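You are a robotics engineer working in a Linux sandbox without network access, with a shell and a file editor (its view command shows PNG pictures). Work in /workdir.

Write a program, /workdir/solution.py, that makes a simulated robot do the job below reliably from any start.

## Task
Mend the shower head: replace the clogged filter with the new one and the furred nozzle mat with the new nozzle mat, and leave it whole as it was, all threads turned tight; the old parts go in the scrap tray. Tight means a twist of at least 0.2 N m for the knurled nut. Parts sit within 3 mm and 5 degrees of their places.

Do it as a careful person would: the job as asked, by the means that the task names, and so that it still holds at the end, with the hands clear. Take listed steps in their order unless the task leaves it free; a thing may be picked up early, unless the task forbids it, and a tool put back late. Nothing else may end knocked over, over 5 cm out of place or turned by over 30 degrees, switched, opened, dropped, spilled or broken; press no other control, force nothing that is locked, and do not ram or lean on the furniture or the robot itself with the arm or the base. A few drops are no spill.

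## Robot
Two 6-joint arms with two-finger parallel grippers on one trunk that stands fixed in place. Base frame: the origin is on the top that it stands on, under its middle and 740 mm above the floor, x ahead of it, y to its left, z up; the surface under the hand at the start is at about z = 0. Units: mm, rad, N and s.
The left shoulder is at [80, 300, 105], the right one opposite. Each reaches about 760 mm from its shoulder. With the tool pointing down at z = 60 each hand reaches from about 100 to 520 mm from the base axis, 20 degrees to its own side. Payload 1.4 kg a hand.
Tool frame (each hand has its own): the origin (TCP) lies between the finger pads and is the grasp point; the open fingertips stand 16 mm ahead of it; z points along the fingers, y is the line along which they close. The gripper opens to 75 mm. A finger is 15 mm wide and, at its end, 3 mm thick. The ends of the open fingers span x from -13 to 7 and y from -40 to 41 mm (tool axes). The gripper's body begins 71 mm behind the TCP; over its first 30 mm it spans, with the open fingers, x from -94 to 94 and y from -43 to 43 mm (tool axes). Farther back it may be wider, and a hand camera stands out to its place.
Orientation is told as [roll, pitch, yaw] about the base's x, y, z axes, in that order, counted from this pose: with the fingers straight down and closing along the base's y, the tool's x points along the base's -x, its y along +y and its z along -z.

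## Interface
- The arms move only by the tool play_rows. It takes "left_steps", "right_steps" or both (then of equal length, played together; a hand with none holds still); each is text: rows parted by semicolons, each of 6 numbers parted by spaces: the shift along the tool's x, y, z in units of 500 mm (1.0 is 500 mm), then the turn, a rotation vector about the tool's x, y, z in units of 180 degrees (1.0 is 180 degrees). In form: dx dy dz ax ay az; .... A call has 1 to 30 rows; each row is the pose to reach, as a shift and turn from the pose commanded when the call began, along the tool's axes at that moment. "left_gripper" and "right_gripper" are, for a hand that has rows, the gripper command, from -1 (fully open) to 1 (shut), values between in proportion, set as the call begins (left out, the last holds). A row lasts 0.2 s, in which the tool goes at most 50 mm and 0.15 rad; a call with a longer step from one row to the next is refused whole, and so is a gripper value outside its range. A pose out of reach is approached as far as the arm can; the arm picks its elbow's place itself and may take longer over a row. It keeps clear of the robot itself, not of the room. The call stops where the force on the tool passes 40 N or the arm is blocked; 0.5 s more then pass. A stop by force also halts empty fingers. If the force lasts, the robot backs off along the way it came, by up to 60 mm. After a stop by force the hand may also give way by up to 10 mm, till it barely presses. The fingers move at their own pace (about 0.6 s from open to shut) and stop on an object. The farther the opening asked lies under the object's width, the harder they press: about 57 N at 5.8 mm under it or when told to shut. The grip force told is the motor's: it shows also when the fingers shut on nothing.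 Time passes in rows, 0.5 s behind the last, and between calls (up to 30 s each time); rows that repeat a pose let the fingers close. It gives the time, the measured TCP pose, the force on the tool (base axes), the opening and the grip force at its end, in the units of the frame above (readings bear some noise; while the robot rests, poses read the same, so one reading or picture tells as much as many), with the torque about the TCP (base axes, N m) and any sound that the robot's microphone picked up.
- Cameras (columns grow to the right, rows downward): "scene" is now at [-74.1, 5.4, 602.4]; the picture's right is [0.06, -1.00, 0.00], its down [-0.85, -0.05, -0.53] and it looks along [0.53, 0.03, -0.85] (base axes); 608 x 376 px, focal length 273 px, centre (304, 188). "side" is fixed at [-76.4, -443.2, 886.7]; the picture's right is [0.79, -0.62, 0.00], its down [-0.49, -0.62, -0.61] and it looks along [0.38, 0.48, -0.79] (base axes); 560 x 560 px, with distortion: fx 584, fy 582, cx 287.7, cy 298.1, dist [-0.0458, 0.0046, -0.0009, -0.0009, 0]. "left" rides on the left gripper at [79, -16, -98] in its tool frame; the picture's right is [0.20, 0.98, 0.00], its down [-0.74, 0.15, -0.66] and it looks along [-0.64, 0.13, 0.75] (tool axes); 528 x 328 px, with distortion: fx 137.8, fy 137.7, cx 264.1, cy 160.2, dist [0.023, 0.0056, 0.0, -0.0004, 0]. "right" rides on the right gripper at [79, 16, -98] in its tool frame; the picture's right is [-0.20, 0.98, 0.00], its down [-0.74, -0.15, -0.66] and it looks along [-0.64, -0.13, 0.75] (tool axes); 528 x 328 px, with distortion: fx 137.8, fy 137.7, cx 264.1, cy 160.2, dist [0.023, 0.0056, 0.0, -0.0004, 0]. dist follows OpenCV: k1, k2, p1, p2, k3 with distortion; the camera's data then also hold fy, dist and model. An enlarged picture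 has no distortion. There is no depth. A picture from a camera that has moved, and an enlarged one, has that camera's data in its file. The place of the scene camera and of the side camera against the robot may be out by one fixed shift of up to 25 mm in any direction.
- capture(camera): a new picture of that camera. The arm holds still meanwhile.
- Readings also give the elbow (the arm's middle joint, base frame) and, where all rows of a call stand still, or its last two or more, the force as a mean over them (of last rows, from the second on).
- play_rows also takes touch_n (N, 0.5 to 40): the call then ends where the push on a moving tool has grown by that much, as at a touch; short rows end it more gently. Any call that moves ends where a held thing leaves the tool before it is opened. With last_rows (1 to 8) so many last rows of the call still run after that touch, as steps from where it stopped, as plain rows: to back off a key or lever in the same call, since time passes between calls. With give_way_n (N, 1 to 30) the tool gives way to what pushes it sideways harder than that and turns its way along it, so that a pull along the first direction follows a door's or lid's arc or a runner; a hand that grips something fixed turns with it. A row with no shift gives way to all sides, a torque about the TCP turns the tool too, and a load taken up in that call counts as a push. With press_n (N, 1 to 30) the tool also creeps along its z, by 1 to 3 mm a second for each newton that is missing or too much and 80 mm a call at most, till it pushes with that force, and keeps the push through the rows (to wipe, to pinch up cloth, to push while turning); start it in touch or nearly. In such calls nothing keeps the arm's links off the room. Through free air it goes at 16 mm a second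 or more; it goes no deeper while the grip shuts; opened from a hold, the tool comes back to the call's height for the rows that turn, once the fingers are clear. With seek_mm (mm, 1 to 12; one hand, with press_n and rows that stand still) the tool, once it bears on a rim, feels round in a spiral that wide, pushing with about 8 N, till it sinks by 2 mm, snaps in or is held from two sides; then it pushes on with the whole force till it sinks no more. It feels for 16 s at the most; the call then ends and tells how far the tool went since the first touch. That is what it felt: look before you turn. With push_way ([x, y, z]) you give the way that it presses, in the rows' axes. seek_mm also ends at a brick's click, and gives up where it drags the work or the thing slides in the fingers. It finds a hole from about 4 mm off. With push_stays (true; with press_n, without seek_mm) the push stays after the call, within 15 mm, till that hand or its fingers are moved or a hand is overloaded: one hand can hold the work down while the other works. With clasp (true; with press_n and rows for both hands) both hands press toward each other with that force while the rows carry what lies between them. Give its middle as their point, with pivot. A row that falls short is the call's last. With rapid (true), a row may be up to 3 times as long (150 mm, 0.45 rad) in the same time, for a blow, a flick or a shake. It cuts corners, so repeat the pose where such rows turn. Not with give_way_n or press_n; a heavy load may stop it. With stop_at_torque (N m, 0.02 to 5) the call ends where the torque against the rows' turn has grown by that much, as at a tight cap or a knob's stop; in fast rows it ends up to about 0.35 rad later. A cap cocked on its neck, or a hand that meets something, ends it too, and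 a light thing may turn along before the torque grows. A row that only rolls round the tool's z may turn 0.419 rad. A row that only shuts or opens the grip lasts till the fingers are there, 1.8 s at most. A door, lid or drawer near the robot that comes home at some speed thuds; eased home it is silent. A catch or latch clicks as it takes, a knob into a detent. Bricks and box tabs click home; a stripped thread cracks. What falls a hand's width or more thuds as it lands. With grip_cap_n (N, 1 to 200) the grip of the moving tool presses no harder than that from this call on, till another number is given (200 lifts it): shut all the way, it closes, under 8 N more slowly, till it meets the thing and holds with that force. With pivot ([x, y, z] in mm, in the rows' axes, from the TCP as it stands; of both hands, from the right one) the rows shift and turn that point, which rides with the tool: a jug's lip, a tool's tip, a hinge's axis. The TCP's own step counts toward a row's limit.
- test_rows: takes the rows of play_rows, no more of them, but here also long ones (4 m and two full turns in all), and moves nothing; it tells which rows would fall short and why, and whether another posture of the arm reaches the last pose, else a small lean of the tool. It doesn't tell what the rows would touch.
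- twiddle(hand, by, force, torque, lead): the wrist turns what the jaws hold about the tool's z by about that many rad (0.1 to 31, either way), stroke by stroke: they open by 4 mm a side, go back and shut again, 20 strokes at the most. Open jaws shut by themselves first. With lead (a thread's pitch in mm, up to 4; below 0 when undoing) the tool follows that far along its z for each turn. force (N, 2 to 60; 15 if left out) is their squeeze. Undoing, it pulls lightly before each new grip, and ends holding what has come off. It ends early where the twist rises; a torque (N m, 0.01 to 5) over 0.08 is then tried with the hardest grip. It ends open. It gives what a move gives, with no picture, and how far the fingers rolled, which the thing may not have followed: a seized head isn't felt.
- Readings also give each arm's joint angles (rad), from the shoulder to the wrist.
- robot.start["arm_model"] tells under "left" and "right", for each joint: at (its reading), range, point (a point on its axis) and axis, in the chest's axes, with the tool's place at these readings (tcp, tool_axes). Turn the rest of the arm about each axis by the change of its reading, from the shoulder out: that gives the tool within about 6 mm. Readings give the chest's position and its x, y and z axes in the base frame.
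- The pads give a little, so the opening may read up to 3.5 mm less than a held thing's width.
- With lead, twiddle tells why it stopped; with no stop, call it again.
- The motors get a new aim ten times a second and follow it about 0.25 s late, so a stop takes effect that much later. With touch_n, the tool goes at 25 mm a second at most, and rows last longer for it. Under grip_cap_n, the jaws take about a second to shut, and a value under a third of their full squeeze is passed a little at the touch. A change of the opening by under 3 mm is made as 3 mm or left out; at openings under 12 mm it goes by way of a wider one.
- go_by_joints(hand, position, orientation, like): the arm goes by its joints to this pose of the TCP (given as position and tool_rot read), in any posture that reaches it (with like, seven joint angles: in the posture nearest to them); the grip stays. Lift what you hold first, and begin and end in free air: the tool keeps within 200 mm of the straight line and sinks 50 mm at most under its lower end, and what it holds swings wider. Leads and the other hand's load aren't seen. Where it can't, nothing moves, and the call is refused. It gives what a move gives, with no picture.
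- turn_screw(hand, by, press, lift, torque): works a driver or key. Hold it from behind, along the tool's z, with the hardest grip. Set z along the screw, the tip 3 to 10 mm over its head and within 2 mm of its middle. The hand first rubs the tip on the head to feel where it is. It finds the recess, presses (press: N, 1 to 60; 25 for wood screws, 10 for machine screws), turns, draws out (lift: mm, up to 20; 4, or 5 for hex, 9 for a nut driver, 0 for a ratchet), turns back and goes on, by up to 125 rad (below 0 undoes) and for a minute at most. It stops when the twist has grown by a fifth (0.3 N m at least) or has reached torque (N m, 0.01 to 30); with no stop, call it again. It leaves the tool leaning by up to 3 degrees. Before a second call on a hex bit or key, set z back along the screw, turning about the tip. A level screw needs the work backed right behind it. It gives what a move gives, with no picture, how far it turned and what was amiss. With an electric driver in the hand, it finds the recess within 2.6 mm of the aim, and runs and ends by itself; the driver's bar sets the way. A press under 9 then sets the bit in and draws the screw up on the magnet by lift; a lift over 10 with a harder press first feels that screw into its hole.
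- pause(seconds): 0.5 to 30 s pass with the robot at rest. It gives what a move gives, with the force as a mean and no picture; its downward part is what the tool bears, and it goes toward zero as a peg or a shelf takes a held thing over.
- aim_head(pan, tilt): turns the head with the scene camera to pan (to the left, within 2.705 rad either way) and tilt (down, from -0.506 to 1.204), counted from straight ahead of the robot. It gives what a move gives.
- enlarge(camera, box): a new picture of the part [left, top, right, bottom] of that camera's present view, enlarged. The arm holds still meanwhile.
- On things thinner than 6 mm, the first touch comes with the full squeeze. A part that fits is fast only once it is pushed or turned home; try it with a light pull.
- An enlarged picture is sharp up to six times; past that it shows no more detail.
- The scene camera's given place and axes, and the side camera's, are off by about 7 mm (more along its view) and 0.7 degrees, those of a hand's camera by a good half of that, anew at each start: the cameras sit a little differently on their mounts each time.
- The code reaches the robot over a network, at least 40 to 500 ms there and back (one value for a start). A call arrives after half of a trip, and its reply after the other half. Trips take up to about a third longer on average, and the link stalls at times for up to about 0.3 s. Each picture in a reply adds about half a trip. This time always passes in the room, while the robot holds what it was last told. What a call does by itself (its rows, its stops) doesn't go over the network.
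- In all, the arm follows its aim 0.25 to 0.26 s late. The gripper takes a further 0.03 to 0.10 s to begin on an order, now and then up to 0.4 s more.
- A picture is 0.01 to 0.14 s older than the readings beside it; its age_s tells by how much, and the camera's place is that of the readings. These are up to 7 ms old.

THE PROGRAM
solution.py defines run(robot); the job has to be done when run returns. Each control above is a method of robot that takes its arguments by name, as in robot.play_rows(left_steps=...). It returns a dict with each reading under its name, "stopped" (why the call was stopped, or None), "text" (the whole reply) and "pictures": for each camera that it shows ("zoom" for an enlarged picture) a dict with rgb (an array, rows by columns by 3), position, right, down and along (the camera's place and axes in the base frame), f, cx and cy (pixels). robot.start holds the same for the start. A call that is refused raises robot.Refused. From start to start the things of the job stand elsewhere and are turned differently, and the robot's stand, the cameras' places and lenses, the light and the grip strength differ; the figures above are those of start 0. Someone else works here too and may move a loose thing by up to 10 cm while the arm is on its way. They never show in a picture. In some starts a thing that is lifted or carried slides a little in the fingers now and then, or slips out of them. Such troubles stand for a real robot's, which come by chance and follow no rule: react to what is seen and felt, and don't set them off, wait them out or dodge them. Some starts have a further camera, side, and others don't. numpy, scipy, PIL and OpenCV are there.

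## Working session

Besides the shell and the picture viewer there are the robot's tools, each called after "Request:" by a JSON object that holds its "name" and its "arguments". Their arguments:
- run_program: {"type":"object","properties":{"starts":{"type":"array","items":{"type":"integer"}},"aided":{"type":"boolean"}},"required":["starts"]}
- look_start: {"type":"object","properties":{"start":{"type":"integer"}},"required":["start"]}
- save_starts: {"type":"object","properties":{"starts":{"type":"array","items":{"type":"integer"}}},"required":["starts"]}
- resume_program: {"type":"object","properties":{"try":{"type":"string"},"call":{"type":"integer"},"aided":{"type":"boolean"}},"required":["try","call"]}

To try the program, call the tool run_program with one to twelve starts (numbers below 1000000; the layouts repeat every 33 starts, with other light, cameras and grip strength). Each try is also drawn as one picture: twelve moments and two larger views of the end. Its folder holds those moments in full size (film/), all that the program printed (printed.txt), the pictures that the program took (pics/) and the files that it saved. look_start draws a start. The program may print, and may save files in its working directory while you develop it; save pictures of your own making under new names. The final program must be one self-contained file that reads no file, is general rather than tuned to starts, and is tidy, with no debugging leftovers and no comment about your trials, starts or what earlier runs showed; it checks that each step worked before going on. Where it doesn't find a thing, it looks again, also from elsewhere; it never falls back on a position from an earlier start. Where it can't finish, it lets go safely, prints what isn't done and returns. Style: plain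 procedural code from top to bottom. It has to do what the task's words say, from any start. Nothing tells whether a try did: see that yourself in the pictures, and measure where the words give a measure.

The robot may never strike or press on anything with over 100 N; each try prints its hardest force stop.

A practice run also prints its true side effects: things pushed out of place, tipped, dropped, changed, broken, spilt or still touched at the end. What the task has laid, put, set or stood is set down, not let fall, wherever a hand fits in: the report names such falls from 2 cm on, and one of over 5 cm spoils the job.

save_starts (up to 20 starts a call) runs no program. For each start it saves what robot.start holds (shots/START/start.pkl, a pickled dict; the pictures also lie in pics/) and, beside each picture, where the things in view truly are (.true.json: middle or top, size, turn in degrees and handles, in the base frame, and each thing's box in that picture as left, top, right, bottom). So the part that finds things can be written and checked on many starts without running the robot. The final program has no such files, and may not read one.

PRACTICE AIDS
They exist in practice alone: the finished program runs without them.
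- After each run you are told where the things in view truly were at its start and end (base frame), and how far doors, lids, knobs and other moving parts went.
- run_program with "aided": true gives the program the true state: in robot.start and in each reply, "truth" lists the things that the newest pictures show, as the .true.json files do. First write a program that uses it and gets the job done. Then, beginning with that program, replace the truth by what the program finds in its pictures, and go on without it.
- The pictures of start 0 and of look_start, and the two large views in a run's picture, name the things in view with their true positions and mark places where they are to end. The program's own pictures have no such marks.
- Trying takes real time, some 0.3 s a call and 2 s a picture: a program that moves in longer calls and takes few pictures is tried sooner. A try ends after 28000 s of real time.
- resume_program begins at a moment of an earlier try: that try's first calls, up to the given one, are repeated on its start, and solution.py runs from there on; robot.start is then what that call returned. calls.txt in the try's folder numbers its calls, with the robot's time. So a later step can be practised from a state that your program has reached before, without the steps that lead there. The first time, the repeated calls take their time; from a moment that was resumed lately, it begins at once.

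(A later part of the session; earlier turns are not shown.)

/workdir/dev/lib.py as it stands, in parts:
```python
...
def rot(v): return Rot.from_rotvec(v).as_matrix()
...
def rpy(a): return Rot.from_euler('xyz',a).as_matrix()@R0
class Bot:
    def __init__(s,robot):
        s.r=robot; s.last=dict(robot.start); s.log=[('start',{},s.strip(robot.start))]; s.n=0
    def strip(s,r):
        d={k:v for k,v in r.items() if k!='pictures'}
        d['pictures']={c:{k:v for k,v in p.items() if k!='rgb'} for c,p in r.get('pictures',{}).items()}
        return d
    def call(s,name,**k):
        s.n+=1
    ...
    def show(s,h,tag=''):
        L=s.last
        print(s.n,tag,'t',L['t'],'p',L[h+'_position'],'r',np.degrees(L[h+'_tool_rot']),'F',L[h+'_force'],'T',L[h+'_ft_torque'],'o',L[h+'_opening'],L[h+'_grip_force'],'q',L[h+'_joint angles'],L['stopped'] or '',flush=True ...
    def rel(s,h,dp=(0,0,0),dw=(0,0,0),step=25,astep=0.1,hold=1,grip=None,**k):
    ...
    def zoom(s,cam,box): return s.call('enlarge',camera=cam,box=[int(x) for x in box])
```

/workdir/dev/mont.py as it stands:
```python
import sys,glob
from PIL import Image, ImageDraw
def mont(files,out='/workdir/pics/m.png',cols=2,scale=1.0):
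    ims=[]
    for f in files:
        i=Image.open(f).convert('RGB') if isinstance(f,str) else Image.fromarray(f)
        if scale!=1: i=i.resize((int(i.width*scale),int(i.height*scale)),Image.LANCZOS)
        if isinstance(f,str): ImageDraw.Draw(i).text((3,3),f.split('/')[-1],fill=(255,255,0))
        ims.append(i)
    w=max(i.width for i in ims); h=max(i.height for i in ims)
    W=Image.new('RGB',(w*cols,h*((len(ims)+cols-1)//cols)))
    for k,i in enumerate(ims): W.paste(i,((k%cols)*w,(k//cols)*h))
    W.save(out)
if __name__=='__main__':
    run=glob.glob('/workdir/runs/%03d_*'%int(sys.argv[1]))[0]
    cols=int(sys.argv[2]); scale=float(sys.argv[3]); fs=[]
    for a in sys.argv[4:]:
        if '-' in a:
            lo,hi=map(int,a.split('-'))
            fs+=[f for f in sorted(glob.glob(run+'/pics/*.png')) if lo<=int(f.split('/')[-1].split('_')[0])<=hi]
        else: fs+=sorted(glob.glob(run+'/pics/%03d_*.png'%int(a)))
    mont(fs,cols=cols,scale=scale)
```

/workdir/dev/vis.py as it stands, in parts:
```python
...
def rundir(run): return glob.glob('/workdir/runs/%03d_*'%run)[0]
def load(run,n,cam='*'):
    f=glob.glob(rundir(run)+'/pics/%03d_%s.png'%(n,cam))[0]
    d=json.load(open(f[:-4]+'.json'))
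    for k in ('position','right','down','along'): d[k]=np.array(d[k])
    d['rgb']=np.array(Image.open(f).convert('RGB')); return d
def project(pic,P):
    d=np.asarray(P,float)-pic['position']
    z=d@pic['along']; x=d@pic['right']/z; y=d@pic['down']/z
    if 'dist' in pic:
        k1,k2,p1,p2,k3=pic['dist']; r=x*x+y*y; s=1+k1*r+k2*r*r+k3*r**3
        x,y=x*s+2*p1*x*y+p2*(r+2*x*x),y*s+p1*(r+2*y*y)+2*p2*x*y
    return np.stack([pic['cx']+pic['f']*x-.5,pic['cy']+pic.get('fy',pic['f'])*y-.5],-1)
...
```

Request:
{"name": "run_program", "arguments": {"starts": [0,1,2,3,4,5,6,7,8,9], "aided": true}}

```text
start 0: the program ran to its end; ended at 36 s after 35 calls; force stops 0; side effects: none; picture: runs/006_start0/film.png
truly, at the start (base frame, mm): new filter middle [228.0, 116.0, 5.0], turned 20.0 degrees; new nozzle mat middle [418.0, 229.0, 8.0], turned -94.0 degrees; face frame middle [283.0, -13.0, 89.0], turned -90.0 degrees; knurled nut middle [283.0, -13.0, 105.0], turned -90.0 degrees; furred nozzle mat middle [283.0, -13.0, 85.0], turned -90.0 degrees; scrap tray top [300.0, -274.0, 4.0], turned -117.0 degrees; scrap tray middle [300.0, -274.0, 13.0], turned -117.0 degrees; shower head leaflet middle [619.0, 89.0, 133.0], turned -94.0 degrees
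truly, at the end (base frame, mm): new filter middle [228.0, 116.0, 5.0], turned 20.0 degrees; new nozzle mat middle [418.0, 229.0, 8.0], turned -94.0 degrees; face frame middle [283.0, -13.0, 89.0], turned -90.0 degrees; knurled nut middle [283.0, -13.0, 105.0], turned -90.0 degrees; furred nozzle mat middle [283.0, -13.0, 85.0], turned -90.0 degrees; shower head leaflet middle [619.0, 89.0, 133.0], turned -94.0 degrees; scrap tray middle [300.0, -274.0, 13.0], turned -117.0 degrees
7, 0.007] 
3 g t 3.5 p [398.4, 296.6, 112.3] r [-0.23  0.86  0.  ] F [0.6, 0.1, -0.3] T [-0.02, 0.04, 0.0] o 45.0 0.0 q [0.007, 0.447, 0.0, 1.328, 1.381, 1.566, 0.007] 
5 g t 5.7 p [398.4, 296.6, 112.3] r [-0.23  0.86  0.  ] F [0.7, 0.1, 0.4] T [-0.01, 0.0, 0.0] o 25.9 0.2 q [0.007, 0.447, 0.0, 1.328, 1.381, 1.566, 0.007] 
7 g t 7.8 p [398.4, 296.5, 112.3] r [-0.23  0.86  0.  ] F [-0.3, 0.1, 0.2] T [0.03, -0.03, 0.03] o 0.0 44.0 q [0.007, 0.447, 0.0, 1.328, 1.381, 1.566, 0.007] 
10 g t 10.0 p [398.5, -296.5, 118.1] r [0.29 1.6  0.  ] F [-0.9, 0.5, 0.4] T [0.02, -0.02, -0.01] o 75.0 0.1 q [0.007, 0.463, 0.0, 1.286, 1.422, 1.566, 0.007] 
12 g t 12.1 p [398.5, -296.4, 118.1] r [0.29 1.6  0.  ] F [-0.9, 0.2, 0.0] T [-0.01, 0.0, 0.04] o 45.0 0.0 q [0.007, 0.463, 0.0, 1.286, 1.422, 1.566, 0.007] 
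14 g t 14.2 p [398.5, -296.4, 118.1] r [0.29 1.6  0.  ] F [-0.5, -0.2, 0.1] T [0.02, 0.0, -0.02] o 25.9 0.1 q [0.007, 0.463, 0.0, 1.286, 1.422, 1.566, 0.007] 
16 g t 16.3 p [398.5, -296.4, 118.1] r [0.29 1.6  0.  ] F [0.9, -0.5, 0.3] T [0.01, 0.01, -0.01] o 0.0 43.8 q [0.007, 0.463, 0.0, 1.286, 1.422, 1.566, 0.007] 
20 pose t 24.5 p [401.1, -130.7, 192.9] r [-103.42  -14.04  123.82] F [0.5, 0.2, 0.7] T [0.0, 0.05, -0.01] o 0.0 43.9 q [0.604, -0.002, 0.0, 2.868, -1.524, 1.641, -1.337] 
21 pose t 25.5 p [401.0, -128.7, 192.8] r [-103.13  -12.61  124.22] F [-1.0, -0.6, 1.6] T [-0.01, 0.03, -0.02] o 0.0 43.4 q [0.602, 0.003, 0.0, 2.868, -1.524, 1.627, -1.358] 
24 pose t 28.1 p [399.4, -79.7, 167.6] r [-103.42  -33.06  144.79] F [1.2, 0.2, -1.9] T [-0.04, -0.01, -0.01] o 0.0 44.5 q [0.548, 0.089, 0.0, 2.81, -1.532, 1.297, -0.925] 
25 pose t 29.3 p [400.0, -72.8, 165.3] r [-104.11  -36.78  148.4 ] F [-1.7, 0.1, 0.8] T [0.03, 0.01, -0.03] o 0.0 43.7 q [0.532, 0.108, 0.0, 2.793, -1.538, 1.241, -0.846] 
28 pose t 31.4 p [400.2, -71.6, 164.3] r [-103.02  -34.61  147.31] F [-1.3, -0.8, 0.3] T [-0.02, 0.03, 0.0] o 75.0 0.1 q [0.541, 0.11, 0.0, 2.789, -1.524, 1.248, -0.892] 
29 pose t 32.6 p [400.4, -69.7, 166.8] r [-102.27  -29.16  146.1 ] F [-0.8, -1.8, 0.5] T [-0.02, 0.03, 0.01] o 75.0 0.1 q [0.555, 0.119, 0.0, 2.786, -1.531, 1.257, -0.99] 
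32 pose t 34.5 p [399.5, -64.6, 165.3] r [-103.02  -33.4   149.2 ] F [-1.4, 0.5, 0.5] T [0.01, 0.03, -0.06] o 75.0 0.0 q [0.545, 0.124, 0.0, 2.773, -1.529, 1.215, -0.906] 
33 pose t 35.5 p [399.3, -60.9, 164.4] r [-103.42  -35.29  150.8 ] F [-3.2, -2.9, 3.2] T [-0.04, 0.07, 0.07] o 75.0 0.0 q [0.541, 0.131, 0.0, 2.765, -1.531, 1.194, -0.866]

start 1: the program ran to its end; ended at 15 s after 18 calls; force stops 0; side effects: none; picture: runs/006_start1/film.png
truly, at the start (base frame, mm): new filter middle [152.0, 23.0, 5.0], turned -28.0 degrees; new nozzle mat middle [190.0, 147.0, 8.0], turned -169.0 degrees; face frame middle [293.0, -29.0, 89.0], turned -93.0 degrees; knurled nut middle [293.0, -29.0, 105.0], turned -93.0 degrees; furred nozzle mat middle [293.0, -29.0, 85.0], turned -93.0 degrees; scrap tray top [238.0, -202.0, 4.0], turned -117.0 degrees; shower head leaflet middle [534.0, -134.0, 133.0], turned -84.0 degrees; scrap tray middle [238.0, -202.0, 13.0], turned -117.0 degrees
truly, at the end (base frame, mm): new filter middle [152.0, 23.0, 5.0], turned -28.0 degrees; new nozzle mat middle [190.0, 147.0, 8.0], turned -169.0 degrees; face frame middle [293.0, -29.0, 89.0], turned -93.0 degrees; knurled nut middle [293.0, -29.0, 105.0], turned -93.0 degrees; furred nozzle mat middle [293.0, -29.0, 85.0], turned -93.0 degrees; scrap tray top [238.0, -202.0, 4.0], turned -117.0 degrees; shower head leaflet middle [534.0, -134.0, 133.0], turned -84.0 degrees; scrap tray middle [238.0, -202.0, 13.0], turned -117.0 degrees
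1 g t 1.4 p [397.3, 296.2, 118.9] r [-0.29  1.2   0.11] F [0.2, 0.2, -0.3] T [0.0, 0.0, 0.02] o 75.0 0.0 q [0.007, 0.45, 0.0, 1.3, 1.414, 1.566, 0.009] 
3 g t 3.2 p [397.3, 296.1, 118.9] r [-0.29  1.2   0.11] F [0.6, -0.6, 1.0] T [0.03, 0.01, -0.01] o 44.9 0.0 q [0.007, 0.45, 0.0, 1.3, 1.414, 1.566, 0.009] 
5 g t 5.1 p [397.3, 296.1, 118.9] r [-0.29  1.2   0.11] F [0.0, 0.0, 0.3] T [0.01, 0.01, 0.0] o 26.0 0.1 q [0.007, 0.45, 0.0, 1.3, 1.414, 1.566, 0.009] 
7 g t 6.9 p [397.3, 296.0, 118.9] r [-0.29  1.2   0.11] F [0.1, 0.5, -1.3] T [0.01, 0.02, 0.03] o 0.0 41.8 q [0.009, 0.45, 0.0, 1.3, 1.414, 1.566, 0.009] 
10 g t 8.8 p [396.9, -295.8, 125.8] r [ 0.4   1.89 -0.11] F [0.1, -1.0, 0.4] T [0.0, 0.0, -0.01] o 75.0 0.1 q [0.009, 0.461, 0.0, 1.258, 1.454, 1.564, 0.009] 
12 g t 10.6 p [396.8, -295.9, 125.8] r [ 0.4   1.89 -0.11] F [0.4, 1.0, 0.9] T [-0.01, 0.0, 0.03] o 44.9 0.0 q [0.007, 0.461, 0.0, 1.258, 1.454, 1.564, 0.009] 
14 g t 12.5 p [396.9, -295.8, 125.8] r [ 0.4   1.89 -0.11] F [1.0, 0.3, 0.1] T [0.01, -0.01, -0.03] o 26.0 0.0 q [0.009, 0.461, 0.0, 1.258, 1.454, 1.564, 0.009] 
16 g t 14.3 p [396.8, -295.9, 125.8] r [ 0.4   1.89 -0.11] F [-0.1, 0.0, -0.4] T [-0.02, 0.01, -0.04] o 0.0 42.2 q [0.007, 0.461, 0.0, 1.258, 1.454, 1.564, 0.009]

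start 2: the program ran to its end; ended at 15 s after 18 calls; force stops 0; side effects: none; picture: runs/006_start2/film.png
truly, at the start (base frame, mm): new filter middle [8.0, -127.0, 5.0], turned -166.0 degrees; new nozzle mat middle [330.0, -205.0, 8.0], turned -154.0 degrees; face frame middle [113.0, -116.0, 89.0], turned 84.0 degrees; knurled nut middle [113.0, -116.0, 105.0], turned 84.0 degrees; furred nozzle mat middle [113.0, -116.0, 85.0], turned 84.0 degrees; scrap tray top [223.0, 102.0, 4.0], turned 87.0 degrees; scrap tray middle [223.0, 102.0, 13.0], turned 87.0 degrees
truly, at the end (base frame, mm): new filter middle [8.0, -127.0, 5.0], turned -166.0 degrees; new nozzle mat middle [330.0, -205.0, 8.0], turned -154.0 degrees; face frame middle [113.0, -116.0, 89.0], turned 84.0 degrees; knurled nut middle [113.0, -116.0, 105.0], turned 84.0 degrees; furred nozzle mat middle [113.0, -116.0, 85.0], turned 84.0 degrees; scrap tray top [223.0, 102.0, 4.0], turned 87.0 degrees; scrap tray middle [223.0, 102.0, 13.0], turned 87.0 degrees
1 g t 1.4 p [395.9, 296.1, 109.5] r [-0.29  1.49 -0.11] F [0.8, 0.0, -1.0] T [0.03, -0.01, -0.02] o 75.0 0.0 q [0.007, 0.447, 0.0, 1.344, 1.379, 1.566, 0.007] 
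3 g t 3.2 p [395.9, 295.9, 109.5] r [-0.29  1.49 -0.11] F [-0.6, -0.1, -0.6] T [-0.02, -0.04, -0.04] o 45.0 0.1 q [0.009, 0.447, 0.0, 1.344, 1.379, 1.566, 0.007] 
5 g t 5.0 p [395.9, 295.9, 109.5] r [-0.29  1.49 -0.11] F [-0.6, 0.6, 0.3] T [-0.02, 0.0, -0.01] o 26.0 0.1 q [0.009, 0.447, 0.0, 1.344, 1.379, 1.566, 0.007] 
7 g t 6.9 p [395.9, 295.8, 109.5] r [-0.29  1.49 -0.11] F [0.3, 0.1, 0.9] T [-0.01, 0.0, 0.01] o 0.0 45.0 q [0.009, 0.447, 0.0, 1.344, 1.379, 1.566, 0.007] 
10 g t 8.7 p [399.5, -296.1, 115.8] r [0.4 1.6 0. ] F [-0.4, -0.1, -0.8] T [0.0, 0.01, 0.03] o 75.0 0.0 q [0.007, 0.464, 0.0, 1.292, 1.412, 1.564, 0.007] 
12 g t 10.5 p [399.5, -296.2, 115.8] r [0.4 1.6 0. ] F [1.1, 0.0, 0.6] T [0.03, -0.01, -0.03] o 45.0 0.0 q [0.007, 0.464, 0.0, 1.292, 1.412, 1.564, 0.007] 
14 g t 12.3 p [399.5, -296.1, 115.8] r [0.4 1.6 0. ] F [-0.7, -0.5, 1.1] T [0.0, 0.0, 0.0] o 26.0 0.0 q [0.007, 0.464, 0.0, 1.292, 1.412, 1.564, 0.007] 
16 g t 14.1 p [399.5, -296.2, 115.8] r [0.4 1.6 0. ] F [0.2, -0.3, 0.0] T [0.0, 0.0, -0.03] o 0.0 44.3 q [0.007, 0.464, 0.0, 1.292, 1.412, 1.564, 0.007]

start 3: the program ran to its end; ended at 15 s after 18 calls; force stops 0; side effects: none; picture: runs/006_start3/film.png
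truly, at the start (base frame, mm): new filter middle [135.0, -82.0, 5.0], turned 80.0 degrees; new nozzle mat middle [223.0, 136.0, 8.0], turned -60.0 degrees; face frame middle [251.0, -65.0, 89.0], turned -93.0 degrees; knurled nut middle [251.0, -65.0, 105.0], turned -93.0 degrees; furred nozzle mat middle [251.0, -65.0, 85.0], turned -93.0 degrees; scrap tray top [252.0, -285.0, 4.0], turned -85.0 degrees; scrap tray middle [252.0, -285.0, 13.0], turned -85.0 degrees; shower head leaflet middle [553.0, -57.0, 133.0], turned -105.0 degrees
truly, at the end (base frame, mm): new filter middle [135.0, -82.0, 5.0], turned 80.0 degrees; new nozzle mat middle [223.0, 136.0, 8.0], turned -60.0 degrees; face frame middle [251.0, -65.0, 89.0], turned -93.0 degrees; knurled nut middle [251.0, -65.0, 105.0], turned -93.0 degrees; furred nozzle mat middle [251.0, -65.0, 85.0], turned -93.0 degrees; scrap tray top [252.0, -285.0, 4.0], turned -85.0 degrees; scrap tray middle [252.0, -285.0, 13.0], turned -85.0 degrees; shower head leaflet middle [553.0, -57.0, 133.0], turned -105.0 degrees
1 g t 1.4 p [397.8, 296.0, 112.1] r [-0.17  0.86  0.  ] F [-0.6, 0.4, 0.1] T [0.01, -0.01, 0.01] o 74.9 0.1 q [0.009, 0.445, 0.0, 1.333, 1.379, 1.567, 0.009] 
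3 g t 3.3 p [397.8, 295.9, 112.0] r [-0.17  0.86  0.  ] F [0.0, 0.0, 0.4] T [-0.04, -0.02, 0.01] o 44.8 0.0 q [0.009, 0.445, 0.0, 1.333, 1.379, 1.567, 0.009] 
5 g t 5.2 p [397.8, 295.8, 112.0] r [-0.17  0.86  0.  ] F [-0.9, -0.6, 0.5] T [0.01, 0.02, 0.0] o 25.8 0.3 q [0.009, 0.445, 0.0, 1.333, 1.379, 1.567, 0.009] 
7 g t 7.0 p [397.8, 296.0, 112.0] r [-0.17  0.86  0.  ] F [-0.4, -0.6, -0.9] T [-0.01, 0.01, -0.01] o 0.0 40.0 q [0.009, 0.445, 0.0, 1.333, 1.379, 1.567, 0.009] 
10 g t 8.9 p [398.6, -296.0, 118.2] r [0.4  1.89 0.11] F [-1.0, -0.1, -0.2] T [0.0, 0.01, 0.0] o 74.9 0.0 q [0.009, 0.466, 0.0, 1.283, 1.428, 1.564, 0.007] 
12 g t 10.8 p [398.6, -296.1, 118.2] r [0.4  1.89 0.  ] F [0.9, -0.2, 0.0] T [-0.02, -0.03, 0.02] o 44.8 0.1 q [0.007, 0.466, 0.0, 1.283, 1.428, 1.564, 0.007] 
14 g t 12.8 p [398.6, -296.0, 118.2] r [0.4  1.89 0.11] F [-0.1, -0.6, 0.2] T [0.02, 0.02, 0.0] o 25.8 0.1 q [0.009, 0.466, 0.0, 1.283, 1.428, 1.564, 0.007] 
16 g t 14.7 p [398.6, -296.1, 118.2] r [0.4  1.89 0.  ] F [0.2, 0.7, 0.4] T [0.02, 0.0, 0.02] o 0.0 40.6 q [0.007, 0.466, 0.0, 1.283, 1.428, 1.564, 0.007]

start 4: the program ran to its end; ended at 19 s after 18 calls; force stops 0; side effects: none; picture: runs/006_start4/film.png
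truly, at the start (base frame, mm): new filter middle [151.0, 172.0, 5.0], turned 106.0 degrees; new nozzle mat middle [290.0, 336.0, 8.0], turned 125.0 degrees; face frame middle [278.0, 64.0, 89.0], turned -94.0 degrees; knurled nut middle [278.0, 64.0, 105.0], turned -94.0 degrees; furred nozzle mat middle [278.0, 64.0, 85.0], turned -94.0 degrees; scrap tray top [242.0, -193.0, 4.0], turned -104.0 degrees; scrap tray middle [242.0, -193.0, 13.0], turned -104.0 degrees; shower head leaflet middle [598.0, 94.0, 133.0], turned -100.0 degrees
truly, at the end (base frame, mm): new filter middle [151.0, 172.0, 5.0], turned 106.0 degrees; new nozzle mat middle [290.0, 336.0, 8.0], turned 125.0 degrees; face frame middle [278.0, 64.0, 89.0], turned -94.0 degrees; knurled nut middle [278.0, 64.0, 105.0], turned -94.0 degrees; furred nozzle mat middle [278.0, 64.0, 85.0], turned -94.0 degrees; scrap tray top [242.0, -193.0, 4.0], turned -104.0 degrees; scrap tray middle [242.0, -193.0, 13.0], turned -104.0 degrees; shower head leaflet middle [598.0, 94.0, 133.0], turned -100.0 degrees
1 g t 1.5 p [393.3, 296.2, 114.0] r [-0.29  2.18  0.11] F [0.3, -0.3, -0.1] T [-0.02, 0.0, 0.0] o 75.1 0.2 q [0.007, 0.447, 0.0, 1.326, 1.405, 1.566, 0.009] 
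3 g t 3.8 p [393.3, 296.1, 114.0] r [-0.29  2.18  0.  ] F [-0.5, -1.0, 0.9] T [-0.06, 0.01, 0.0] o 44.9 0.1 q [0.007, 0.447, 0.0, 1.326, 1.405, 1.566, 0.009] 
5 g t 6.0 p [393.3, 296.0, 114.0] r [-0.29  2.18  0.  ] F [0.7, 0.1, 0.2] T [0.0, -0.03, -0.03] o 25.8 0.1 q [0.009, 0.447, 0.0, 1.326, 1.405, 1.566, 0.009] 
7 g t 8.3 p [393.3, 296.0, 114.0] r [-0.29  2.18  0.  ] F [-0.6, 0.5, -0.8] T [0.03, -0.01, 0.0] o 0.0 41.8 q [0.009, 0.447, 0.0, 1.326, 1.405, 1.566, 0.009] 
10 g t 10.8 p [398.6, -296.4, 118.3] r [0.29 1.83 0.  ] F [0.0, -0.2, -0.2] T [0.02, -0.01, -0.01] o 75.1 0.0 q [0.007, 0.464, 0.0, 1.283, 1.426, 1.566, 0.007] 
12 g t 13.0 p [398.6, -296.4, 118.3] r [0.29 1.83 0.  ] F [-0.4, 0.3, 0.6] T [-0.04, 0.01, 0.01] o 44.9 0.2 q [0.007, 0.464, 0.0, 1.283, 1.426, 1.566, 0.007] 
14 g t 15.3 p [398.6, -296.4, 118.3] r [0.29 1.83 0.  ] F [-0.1, -0.1, -0.3] T [-0.01, -0.02, 0.02] o 25.8 0.0 q [0.007, 0.464, 0.0, 1.283, 1.426, 1.566, 0.007] 
16 g t 17.6 p [398.6, -296.4, 118.3] r [0.29 1.83 0.  ] F [-1.1, 0.4, 0.6] T [0.02, 0.0, 0.03] o 0.0 41.3 q [0.007, 0.464, 0.0, 1.283, 1.426, 1.566, 0.007]

start 5: the program ran to its end; ended at 20 s after 18 calls; force stops 0; side effects: none; picture: runs/006_start5/film.png
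truly, at the start (base frame, mm): new filter middle [228.0, 147.0, 5.0], turned -35.0 degrees; new nozzle mat middle [144.0, 12.0, 8.0], turned -29.0 degrees; face frame middle [278.0, -110.0, 89.0], turned -95.0 degrees; knurled nut middle [278.0, -110.0, 105.0], turned -95.0 degrees; furred nozzle mat middle [278.0, -110.0, 85.0], turned -95.0 degrees; scrap tray top [345.0, -370.0, 4.0], turned -70.0 degrees; scrap tray middle [345.0, -370.0, 13.0], turned -70.0 degrees; shower head leaflet middle [620.0, -165.0, 133.0], turned -92.0 degrees
truly, at the end (base frame, mm): new filter middle [228.0, 147.0, 5.0], turned -35.0 degrees; new nozzle mat middle [144.0, 12.0, 8.0], turned -29.0 degrees; face frame middle [278.0, -110.0, 89.0], turned -95.0 degrees; knurled nut middle [278.0, -110.0, 105.0], turned -95.0 degrees; furred nozzle mat middle [278.0, -110.0, 85.0], turned -95.0 degrees; scrap tray top [345.0, -370.0, 4.0], turned -70.0 degrees; scrap tray middle [345.0, -370.0, 13.0], turned -70.0 degrees; shower head leaflet middle [620.0, -165.0, 133.0], turned -92.0 degrees
1 g t 1.5 p [397.9, 295.7, 112.7] r [-0.4   1.03 -0.11] F [0.9, 0.8, 0.4] T [-0.02, 0.03, -0.01] o 75.0 0.0 q [0.009, 0.447, 0.0, 1.328, 1.384, 1.564, 0.007] 
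3 g t 3.8 p [397.9, 295.6, 112.7] r [-0.4   1.03 -0.11] F [0.3, -0.1, -0.4] T [0.03, 0.01, 0.0] o 44.9 0.0 q [0.009, 0.447, 0.0, 1.328, 1.384, 1.564, 0.007] 
5 g t 6.1 p [397.9, 295.5, 112.7] r [-0.4   1.03 -0.11] F [0.1, -0.2, -0.6] T [-0.03, 0.01, 0.02] o 26.0 0.1 q [0.009, 0.447, 0.0, 1.328, 1.384, 1.564, 0.007] 
7 g t 8.4 p [397.9, 295.5, 112.7] r [-0.4   1.03 -0.11] F [-0.5, 0.3, -0.4] T [0.0, -0.03, -0.01] o 0.0 42.4 q [0.009, 0.447, 0.0, 1.328, 1.384, 1.564, 0.007] 
10 g t 11.0 p [397.9, -296.4, 119.5] r [ 0.29  2.01 -0.11] F [-0.3, 0.3, 0.3] T [-0.01, 0.02, -0.01] o 75.0 0.1 q [0.007, 0.466, 0.0, 1.278, 1.433, 1.566, 0.009] 
12 g t 13.7 p [397.8, -296.3, 119.5] r [ 0.29  2.01 -0.11] F [-0.2, 0.1, 0.2] T [0.03, 0.0, -0.02] o 44.9 0.1 q [0.007, 0.466, 0.0, 1.278, 1.433, 1.566, 0.009] 
14 g t 16.0 p [397.8, -296.3, 119.5] r [ 0.29  2.01 -0.11] F [-0.2, -0.2, 0.3] T [-0.02, 0.01, -0.01] o 26.0 0.0 q [0.007, 0.466, 0.0, 1.278, 1.433, 1.566, 0.009] 
16 g t 18.4 p [397.8, -296.2, 119.5] r [ 0.29  2.01 -0.11] F [0.4, -0.6, -0.1] T [-0.01, 0.0, -0.03] o 0.0 42.4 q [0.007, 0.466, 0.0, 1.278, 1.433, 1.566, 0.009]

start 6: the program ran to its end; ended at 20 s after 18 calls; force stops 0; side effects: none; picture: runs/006_start6/film.png
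truly, at the start (base frame, mm): new filter middle [422.0, 22.0, 5.0], turned 101.0 degrees; new nozzle mat middle [327.0, 231.0, 8.0], turned -20.0 degrees; face frame middle [297.0, 16.0, 89.0], turned -84.0 degrees; knurled nut middle [297.0, 16.0, 105.0], turned -84.0 degrees; furred nozzle mat middle [297.0, 16.0, 85.0], turned -84.0 degrees; scrap tray top [261.0, -227.0, 4.0], turned -55.0 degrees; scrap tray middle [261.0, -227.0, 13.0], turned -55.0 degrees; shower head leaflet middle [614.0, -40.0, 133.0], turned -91.0 degrees
truly, at the end (base frame, mm): new filter middle [422.0, 22.0, 5.0], turned 101.0 degrees; new nozzle mat middle [327.0, 231.0, 8.0], turned -20.0 degrees; face frame middle [297.0, 16.0, 89.0], turned -84.0 degrees; knurled nut middle [297.0, 16.0, 105.0], turned -84.0 degrees; furred nozzle mat middle [297.0, 16.0, 85.0], turned -84.0 degrees; scrap tray top [261.0, -227.0, 4.0], turned -55.0 degrees; scrap tray middle [261.0, -227.0, 13.0], turned -55.0 degrees; shower head leaflet middle [614.0, -40.0, 133.0], turned -91.0 degrees
1 g t 1.5 p [397.7, 296.2, 112.1] r [-0.34  1.09  0.06] F [-0.5, 0.1, 0.2] T [0.05, -0.01, 0.01] o 75.1 0.0 q [0.007, 0.447, 0.0, 1.33, 1.384, 1.566, 0.009] 
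3 g t 3.9 p [397.7, 296.1, 112.1] r [-0.34  1.09  0.06] F [-1.1, 1.2, -0.4] T [0.05, 0.01, 0.03] o 45.1 0.0 q [0.007, 0.447, 0.0, 1.33, 1.384, 1.566, 0.009] 
5 g t 6.2 p [397.7, 296.1, 112.1] r [-0.34  1.09  0.06] F [-0.8, 0.0, 0.3] T [0.0, 0.01, 0.03] o 25.9 0.1 q [0.009, 0.447, 0.0, 1.33, 1.384, 1.566, 0.009] 
7 g t 8.7 p [397.7, 296.0, 112.1] r [-0.34  1.09  0.06] F [-0.3, 0.2, 0.3] T [0.0, 0.01, -0.01] o 0.0 42.3 q [0.009, 0.447, 0.0, 1.33, 1.384, 1.566, 0.009] 
10 g t 11.4 p [399.0, -296.7, 118.1] r [ 0.17  1.6  -0.23] F [0.8, -0.1, -0.3] T [0.02, -0.02, 0.0] o 75.1 0.0 q [0.007, 0.463, 0.0, 1.285, 1.421, 1.567, 0.009] 
12 g t 13.8 p [399.0, -296.6, 118.1] r [ 0.17  1.6  -0.11] F [0.7, 0.0, -0.6] T [0.02, 0.04, 0.02] o 45.1 0.0 q [0.007, 0.463, 0.0, 1.285, 1.421, 1.567, 0.009] 
14 g t 16.1 p [399.0, -296.6, 118.1] r [ 0.17  1.6  -0.11] F [-0.6, 0.2, 0.0] T [0.01, 0.0, -0.01] o 25.9 0.1 q [0.007, 0.463, 0.0, 1.285, 1.421, 1.567, 0.009] 
16 g t 18.5 p [399.0, -296.6, 118.1] r [ 0.17  1.6  -0.11] F [-0.4, -0.4, 0.2] T [0.02, 0.02, 0.01] o 0.0 42.7 q [0.007, 0.463, 0.0, 1.285, 1.421, 1.567, 0.009]

start 7: the program ran to its end; ended at 15 s after 18 calls; force stops 0; side effects: none; picture: runs/006_start7/film.png
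truly, at the start (base frame, mm): new filter middle [118.0, -54.0, 5.0], turned -20.0 degrees; new nozzle mat middle [120.0, 123.0, 8.0], turned 139.0 degrees; face frame middle [256.0, -42.0, 89.0], turned -89.0 degrees; knurled nut middle [256.0, -42.0, 105.0], turned -89.0 degrees; furred nozzle mat middle [256.0, -42.0, 85.0], turned -89.0 degrees; scrap tray top [326.0, -253.0, 4.0], turned -86.0 degrees; scrap tray middle [326.0, -253.0, 13.0], turned -86.0 degrees; shower head leaflet middle [596.0, -25.0, 133.0], turned -91.0 degrees
truly, at the end (base frame, mm): new filter middle [118.0, -54.0, 5.0], turned -20.0 degrees; new nozzle mat middle [120.0, 123.0, 8.0], turned 139.0 degrees; face frame middle [256.0, -42.0, 89.0], turned -89.0 degrees; knurled nut middle [256.0, -42.0, 105.0], turned -89.0 degrees; furred nozzle mat middle [256.0, -42.0, 85.0], turned -89.0 degrees; scrap tray top [326.0, -253.0, 4.0], turned -86.0 degrees; scrap tray middle [326.0, -253.0, 13.0], turned -86.0 degrees; shower head leaflet middle [596.0, -25.0, 133.0], turned -91.0 degrees
1 g t 1.4 p [397.1, 296.2, 108.6] r [-0.29  1.09  0.  ] F [-0.1, -0.6, 1.3] T [0.0, 0.02, 0.0] o 75.0 0.1 q [0.007, 0.445, 0.0, 1.347, 1.368, 1.566, 0.009] 
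3 g t 3.2 p [397.1, 296.1, 108.6] r [-0.29  1.09  0.  ] F [0.3, 0.2, 0.2] T [-0.02, 0.02, 0.0] o 45.1 0.1 q [0.007, 0.445, 0.0, 1.347, 1.368, 1.566, 0.009] 
5 g t 5.1 p [397.1, 296.0, 108.6] r [-0.29  1.09  0.  ] F [0.2, 0.2, 0.1] T [0.01, 0.03, 0.0] o 26.0 0.0 q [0.009, 0.445, 0.0, 1.347, 1.368, 1.566, 0.009] 
7 g t 6.9 p [397.1, 296.0, 108.6] r [-0.29  1.09  0.  ] F [-0.4, -0.5, -0.1] T [0.01, -0.01, -0.03] o 0.0 41.7 q [0.009, 0.445, 0.0, 1.347, 1.368, 1.566, 0.009] 
10 g t 8.8 p [401.0, -296.2, 116.3] r [ 0.4   1.09 -0.11] F [-0.1, 0.6, -0.3] T [0.02, 0.02, 0.0] o 75.0 0.2 q [0.007, 0.463, 0.0, 1.292, 1.407, 1.564, 0.009] 
12 g t 10.6 p [401.0, -296.2, 116.3] r [0.4  1.09 0.  ] F [0.4, 0.8, -0.2] T [-0.01, -0.01, -0.04] o 45.1 0.0 q [0.007, 0.463, 0.0, 1.292, 1.407, 1.564, 0.009] 
14 g t 12.5 p [401.0, -296.2, 116.3] r [0.4  1.09 0.  ] F [-0.1, -0.5, -0.7] T [0.03, -0.01, 0.04] o 26.0 0.1 q [0.007, 0.463, 0.0, 1.292, 1.407, 1.564, 0.009] 
16 g t 14.3 p [401.0, -296.1, 116.3] r [0.4  1.09 0.  ] F [-0.3, -0.5, -0.6] T [0.01, -0.01, 0.04] o 0.0 41.6 q [0.007, 0.463, 0.0, 1.292, 1.407, 1.564, 0.009]

start 8: the program ran to its end; ended at 18 s after 18 calls; force stops 0; side effects: none; picture: runs/006_start8/film.png
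truly, at the start (base frame, mm): new filter middle [118.0, -111.0, 5.0], turned 17.0 degrees; new nozzle mat middle [304.0, -139.0, 8.0], turned 125.0 degrees; face frame middle [186.0, 10.0, 89.0], turned 94.0 degrees; knurled nut middle [186.0, 10.0, 105.0], turned 94.0 degrees; furred nozzle mat middle [186.0, 10.0, 85.0], turned 94.0 degrees; scrap tray top [307.0, 192.0, 4.0], turned 119.0 degrees; scrap tray middle [307.0, 192.0, 13.0], turned 119.0 degrees
truly, at the end (base frame, mm): new filter middle [118.0, -111.0, 5.0], turned 17.0 degrees; new nozzle mat middle [304.0, -139.0, 8.0], turned 125.0 degrees; face frame middle [186.0, 10.0, 89.0], turned 94.0 degrees; knurled nut middle [186.0, 10.0, 105.0], turned 94.0 degrees; furred nozzle mat middle [186.0, 10.0, 85.0], turned 94.0 degrees; scrap tray top [307.0, 192.0, 4.0], turned 119.0 degrees; scrap tray middle [307.0, 192.0, 13.0], turned 119.0 degrees
1 g t 1.5 p [395.4, 296.0, 110.3] r [-0.4  1.6  0. ] F [-0.1, -0.8, -0.4] T [-0.02, -0.01, -0.01] o 75.0 0.1 q [0.007, 0.445, 0.0, 1.34, 1.382, 1.564, 0.007] 
3 g t 3.8 p [395.4, 295.9, 110.3] r [-0.4  1.6  0. ] F [-0.8, -1.1, -0.7] T [-0.01, 0.01, 0.02] o 45.0 0.0 q [0.007, 0.445, 0.0, 1.34, 1.382, 1.564, 0.007] 
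5 g t 6.0 p [395.4, 295.9, 110.3] r [-0.4  1.6  0. ] F [0.0, 0.6, -0.1] T [-0.01, 0.01, 0.02] o 26.0 0.1 q [0.007, 0.445, 0.0, 1.34, 1.382, 1.564, 0.007] 
7 g t 8.2 p [395.4, 295.8, 110.3] r [-0.4  1.6  0. ] F [-0.4, 0.5, 0.0] T [-0.01, -0.02, 0.0] o 0.0 43.3 q [0.007, 0.445, 0.0, 1.34, 1.382, 1.564, 0.007] 
10 g t 10.5 p [399.8, -295.6, 115.6] r [0.4  1.49 0.23] F [0.2, -0.4, 1.0] T [-0.02, -0.04, 0.01] o 75.0 0.0 q [0.009, 0.464, 0.0, 1.293, 1.41, 1.564, 0.005] 
12 g t 12.7 p [399.8, -295.5, 115.6] r [0.4  1.49 0.23] F [0.3, 0.3, -0.5] T [-0.03, 0.01, -0.03] o 45.0 0.0 q [0.009, 0.464, 0.0, 1.293, 1.41, 1.564, 0.005] 
14 g t 14.9 p [399.8, -295.5, 115.6] r [0.4  1.49 0.23] F [0.6, -1.0, -0.2] T [0.0, 0.02, -0.05] o 26.0 0.1 q [0.009, 0.464, 0.0, 1.293, 1.41, 1.564, 0.005] 
16 g t 17.0 p [399.8, -295.4, 115.6] r [0.4  1.49 0.23] F [0.4, -0.1, -1.1] T [-0.02, 0.04, 0.02] o 0.0 42.7 q [0.009, 0.464, 0.0, 1.293, 1.41, 1.564, 0.005]

start 9: the program ran to its end; ended at 15 s after 18 calls; force stops 0; side effects: none; picture: runs/006_start9/film.png
truly, at the start (base frame, mm): new filter middle [353.0, 89.0, 5.0], turned 23.0 degrees; new nozzle mat middle [376.0, 342.0, 8.0], turned -73.0 degrees; face frame middle [258.0, 36.0, 89.0], turned -85.0 degrees; knurled nut middle [258.0, 36.0, 105.0], turned -85.0 degrees; furred nozzle mat middle [258.0, 36.0, 85.0], turned -85.0 degrees; scrap tray top [299.0, -191.0, 4.0], turned -104.0 degrees; scrap tray middle [299.0, -191.0, 13.0], turned -104.0 degrees; shower head leaflet middle [618.0, 34.0, 133.0], turned -85.0 degrees
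truly, at the end (base frame, mm): new filter middle [353.0, 89.0, 5.0], turned 23.0 degrees; new nozzle mat middle [376.0, 342.0, 8.0], turned -73.0 degrees; face frame middle [258.0, 36.0, 89.0], turned -85.0 degrees; knurled nut middle [258.0, 36.0, 105.0], turned -85.0 degrees; furred nozzle mat middle [258.0, 36.0, 85.0], turned -85.0 degrees; scrap tray top [299.0, -191.0, 4.0], turned -104.0 degrees; scrap tray middle [299.0, -191.0, 13.0], turned -104.0 degrees; shower head leaflet middle [618.0, 34.0, 133.0], turned -85.0 degrees
1 g t 1.4 p [399.0, 296.2, 111.2] r [-0.29  0.8   0.11] F [0.2, -0.6, -0.1] T [0.01, 0.0, 0.03] o 75.0 0.1 q [0.007, 0.447, 0.0, 1.333, 1.375, 1.566, 0.009] 
3 g t 3.2 p [399.1, 296.1, 111.2] r [-0.29  0.8   0.11] F [-0.2, -0.4, -0.3] T [-0.05, 0.03, 0.02] o 45.1 0.1 q [0.007, 0.447, 0.0, 1.333, 1.375, 1.566, 0.009] 
5 g t 5.1 p [399.1, 296.2, 111.2] r [-0.29  0.8   0.11] F [0.1, 0.0, 0.4] T [0.05, 0.0, 0.0] o 26.0 0.1 q [0.007, 0.447, 0.0, 1.333, 1.375, 1.566, 0.009] 
7 g t 6.9 p [399.1, 296.1, 111.2] r [-0.29  0.8   0.11] F [0.5, 0.0, 1.3] T [0.01, 0.03, -0.01] o 0.0 43.8 q [0.007, 0.447, 0.0, 1.333, 1.375, 1.566, 0.009] 
10 g t 8.7 p [398.3, -296.1, 118.2] r [ 0.4   1.89 -0.11] F [1.0, 0.0, 0.1] T [0.0, 0.01, -0.01] o 75.0 0.2 q [0.007, 0.464, 0.0, 1.283, 1.428, 1.564, 0.009] 
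12 g t 10.5 p [398.3, -296.1, 118.2] r [ 0.4   1.89 -0.11] F [0.1, -0.6, 0.1] T [0.0, 0.03, 0.0] o 45.1 0.1 q [0.007, 0.464, 0.0, 1.283, 1.428, 1.564, 0.009] 
14 g t 12.5 p [398.3, -296.0, 118.2] r [0.4  1.89 0.  ] F [-0.1, -1.0, 0.1] T [0.01, 0.0, -0.01] o 26.0 0.0 q [0.007, 0.464, 0.0, 1.283, 1.428, 1.564, 0.009] 
16 g t 14.7 p [398.3, -296.0, 118.2] r [0.4  1.89 0.  ] F [0.0, 0.1, 0.2] T [-0.03, -0.01, 0.0] o 0.0 43.8 q [0.007, 0.464, 0.0, 1.283, 1.428, 1.564, 0.009]
```

```bash
cd /workdir
cd dev; sed -i 's/^class Bot:/def log(*a):\n    print(*a,file=open("dbg.txt","a"))\nclass Bot:/; s/        print(s.n,tag/        log(s.n,tag/; s/,flush=True)/)/' lib.py
sed -i "s#^def rundir(run):.*#def rundir(run): return glob.glob('/workdir/runs/%03d_start%d'%run if isinstance(run,tuple) else '/workdir/runs/%03d_*'%run)[0]#" vis.py
ls ../runs/006_start0/pics | grep png | tr '\n' ' '; python3 -c "
from vis import *
from mont import mont
fs=sorted(glob.glob('/workdir/runs/006_start0/pics/*zoom.png'))
mont([fs[i] for i in (0,4,7,8,9,12)],cols=3,scale=.9)"
```

```text
000_left.png 000_right.png 000_scene.png 000_side.png 002_zoom.png 004_zoom.png 007_zoom.png 009_zoom.png 010_left.png 012_zoom.png 015_zoom.png 017_zoom.png 019_zoom.png 020_right.png 025_zoom.png 027_zoom.png 030_zoom.png 031_zoom.png 035_zoom.png 036_zoom.png 039_zoom.png 040_zoom.png 
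```

View /workdir/pics/m.png

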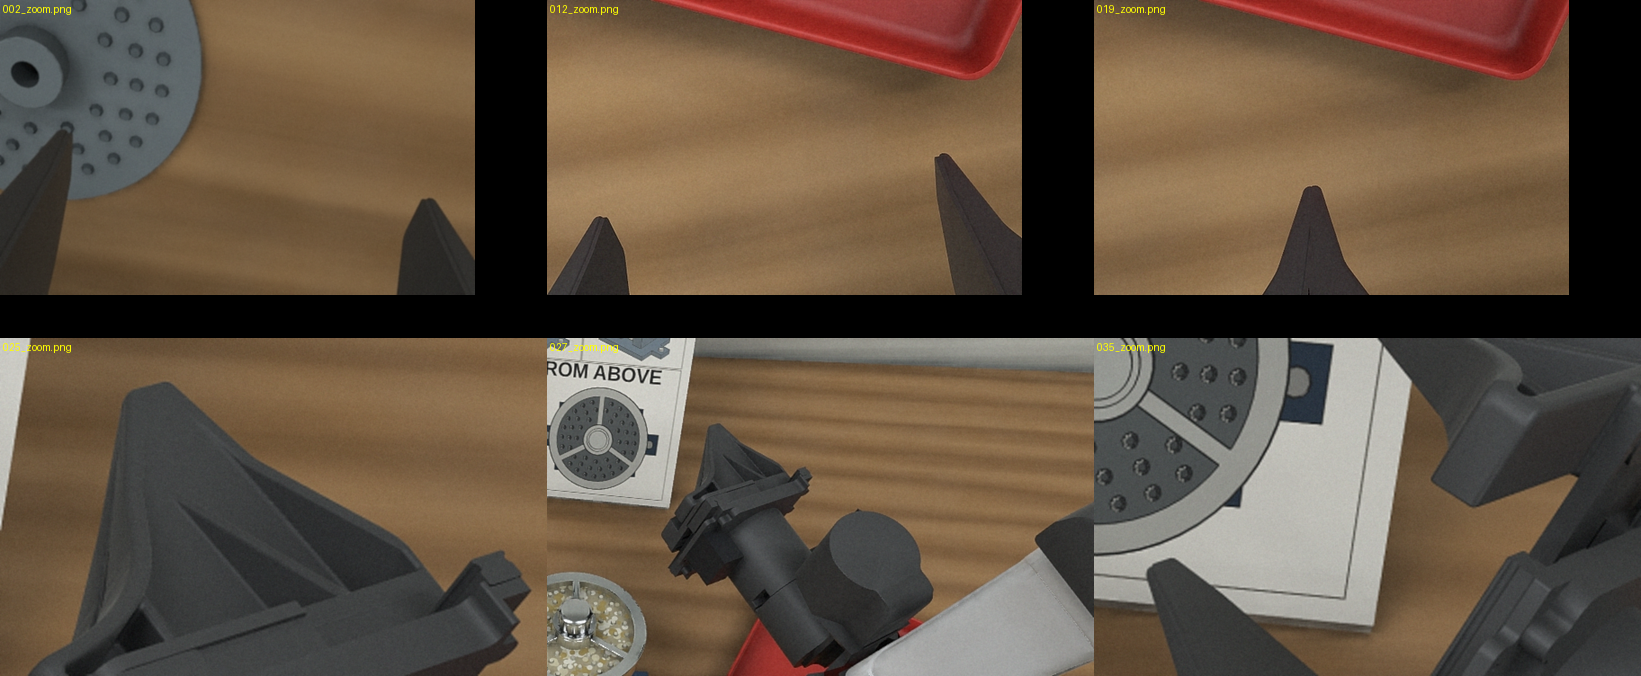

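```bash
cd /workdir/dev; cat > t2.py <<'EOF'
from vis import *
from scipy.optimize import least_squares
np.set_printoptions(precision=2,suppress=True,linewidth=170)
def tips(pics):
    gs=[cv2.GaussianBlur(p['rgb'].astype(np.float32).mean(2),(0,0),1.0) for p in pics]
    bg=np.max(gs,0); out=[]
    for g in gs:
        m=(g<0.8*bg).astype(np.uint8)
        dark=np.median(g[m>0])
        m=((g<(bg+dark)/2)&(g<0.88*bg)).astype(np.uint8)
        m=cv2.morphologyEx(m,cv2.MORPH_OPEN,np.ones((3,3)))
        n,lab,st,_=cv2.connectedComponentsWithStats(m); t=[]
        for i in range(1,n):
            if st[i,4]>500:
                ys,xs=np.nonzero(lab==i); top=ys.min(); k=ys<top+6
                t.append((xs[k].mean(),top-.5))
        out.append(sorted(t))
    return out
for h,sl in (('left',slice(0,4)),('right',slice(4,8))):
  A=[]
  for s in range(10):
    ns=[int(f.split('/')[-1][:3]) for f in sorted(glob.glob(rundir((6,s))+'/pics/*zoom.png'))][sl]
    pics=[load((6,s),n) for n in ns]
    L=[l[2] for l in pickle.load(open(rundir((6,s))+'/log.pkl','rb')) if l[0]=='play_rows'][sl]
    T=tips(pics)
    def res(v):
        e=[]
        for p,l,t in zip(pics[:3],L,T):
            if len(t)!=2: continue
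            R=rpy(l[h+'_tool_rot']); P=np.array(l[h+'_position']); o=l[h+'_opening']
            for sg,uv in zip((-1,1),t):
                e+=list(project(p,P+R@(v[:3]+rot([v[4],0,v[5]])@[0,sg*(o/2+v[3]),0]))-uv)
        return np.array(e)
    r=least_squares(res,[5,0,16,1,0,0])
    p=pics[0]; R=rpy(L[0][h+'_tool_rot'])
    print(h,s,[len(t) for t in T],r.x[:4],np.degrees(r.x[4:]),'res',np.abs(r.fun).max().round(1),'f',p['f'],'cam',R.T@(p['position']-L[0][h+'_position']),R.T@p['along'],R.T@p['right'],p['rgb'].shape)
    A.append(r.x)
  print(np.median(A,0),np.std(A,0))
EOF
python3 t2.py
```

```text
left 0 [2, 2, 2, 1] [12.6   1.23 13.99  1.72] [-0.82  0.07] res 0.5 f 687.5 cam [ 79.32 -15.54 -98.36] [-0.64  0.13  0.75] [0.2  0.98 0.  ] (328, 528, 3)
left 1 [2, 2, 2, 1] [ 2.24 -0.33 13.83  1.6 ] [-0.04  0.12] res 0.2 f 687.5 cam [ 79.31 -15.34 -98.28] [-0.64  0.13  0.75] [ 0.2   0.98 -0.  ] (328, 528, 3)
left 2 [2, 2, 2, 1] [ 6.62  2.33 17.94  1.59] [0.21 0.32] res 0.3 f 687.5 cam [ 79.45 -15.35 -98.29] [-0.64  0.13  0.76] [ 0.2   0.98 -0.  ] (328, 528, 3)
left 3 [2, 2, 2, 1] [ 5.24  4.62 11.11  1.7 ] [0.45 0.13] res 0.5 f 687.5 cam [ 79.18 -15.39 -98.18] [-0.64  0.13  0.75] [0.2  0.98 0.  ] (328, 528, 3)
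left 4 [3, 2, 2, 1] [ 7.37 -1.07 17.73  1.81] [-0.39 -0.34] res 0.4 f 687.5 cam [ 79.62 -15.44 -98.17] [-0.64  0.13  0.75] [ 0.2   0.98 -0.  ] (328, 528, 3)
left 5 [2, 2, 2, 1] [11.47 -4.05 11.05  1.57] [-0.08 -0.22] res 0.5 f 687.5 cam [ 79.46 -15.54 -98.38] [-0.64  0.14  0.75] [ 0.2   0.98 -0.  ] (328, 528, 3)
left 6 [2, 2, 2, 1] [10.65 -1.74 13.87  1.67] [-0.39  0.13] res 0.6 f 687.5 cam [ 79.6  -15.51 -98.21] [-0.64  0.13  0.75] [ 0.2   0.98 -0.  ] (328, 528, 3)
left 7 [2, 2, 2, 1] [-699.05  218.57 1287.33 1558.72] [71.03 39.91] res 170.2 f 687.5 cam [ 79.48 -15.29 -98.13] [-0.64  0.13  0.76] [0.2  0.98 0.  ] (328, 528, 3)
left 8 [2, 2, 2, 1] [ 9.47  1.5  19.38  1.65] [0.24 0.  ] res 0.5 f 687.5 cam [ 79.69 -15.29 -98.4 ] [-0.64  0.13  0.75] [0.2  0.98 0.  ] (328, 528, 3)
left 9 [3, 3, 2, 3] [ 6.03  1.28 16.4   1.76] [-12.19  -8.  ] res 0.0 f 687.5 cam [ 79.51 -15.23 -97.92] [-0.64  0.13  0.75] [0.2  0.98 0.  ] (328, 528, 3)
[ 6.99  1.26 15.19  1.68 -0.    0.  ] [212.13  65.48 381.7  467.11   0.38   0.22]
right 0 [2, 2, 2, 1] [ 4.25 -3.33 17.89  1.64] [ 0.37 -0.25] res 0.2 f 687.5 cam [ 78.38  16.39 -98.26] [-0.64 -0.13  0.75] [-0.2   0.98  0.  ] (328, 528, 3)
right 1 [3, 2, 2, 1] [ 7.88  4.19 15.48  1.46] [-0.16  0.31] res 0.2 f 687.5 cam [ 79.22  16.44 -98.33] [-0.64 -0.13  0.75] [-0.2   0.98 -0.  ] (328, 528, 3)
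right 2 [2, 2, 2, 1] [11.8  -1.13  9.38  1.57] [ 0.05 -0.6 ] res 0.4 f 687.5 cam [ 78.79  16.69 -98.32] [-0.64 -0.13  0.76] [-0.2   0.98 -0.  ] (328, 528, 3)
right 3 [2, 2, 2, 1] [ 2.91 -0.33 17.09  1.74] [ 0.39 -0.16] res 0.3 f 687.5 cam [ 79.06  16.74 -98.23] [-0.64 -0.13  0.75] [-0.2   0.98  0.  ] (328, 528, 3)
right 4 [2, 2, 2, 1] [ 4.61  0.57 19.57  1.76] [0.05 0.61] res 0.4 f 687.5 cam [ 79.18  16.29 -97.94] [-0.64 -0.13  0.75] [-0.2   0.98 -0.  ] (328, 528, 3)
right 5 [3, 2, 2, 4] [ 0.33 -2.83 18.33  1.58] [-1.03 -1.06] res 0.9 f 687.5 cam [ 78.91  16.54 -97.92] [-0.64 -0.13  0.75] [-0.2   0.98 -0.  ] (328, 528, 3)
right 6 [2, 2, 2, 1] [12.02  1.85 11.33  1.66] [-0.16  0.03] res 0.7 f 687.5 cam [ 78.95  15.79 -98.28] [-0.64 -0.13  0.75] [-0.2   0.98 -0.  ] (328, 528, 3)
right 7 [3, 2, 3, 1] [-0.09 -0.61 12.36  1.9 ] [8.19 5.45] res 0.0 f 687.5 cam [ 78.82  16.43 -98.31] [-0.64 -0.13  0.76] [-0.2   0.98  0.  ] (328, 528, 3)
right 8 [2, 2, 2, 1] [ 0.79  0.72 16.22  1.65] [-0.09 -0.15] res 0.3 f 687.5 cam [ 78.62  16.39 -98.28] [-0.64 -0.13  0.75] [-0.2   0.98  0.  ] (328, 528, 3)
right 9 [2, 2, 2, 1] [ 2.11 -0.75 23.29  1.58] [-0.2  -0.24] res 0.5 f 687.5 cam [ 78.63  16.34 -98.55] [-0.64 -0.13  0.75] [-0.2   0.98  0.  ] (328, 528, 3)
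[ 3.58 -0.47 16.65  1.64 -0.   -0.  ] [4.26 2.07 3.94 0.12 0.04 0.03]
```

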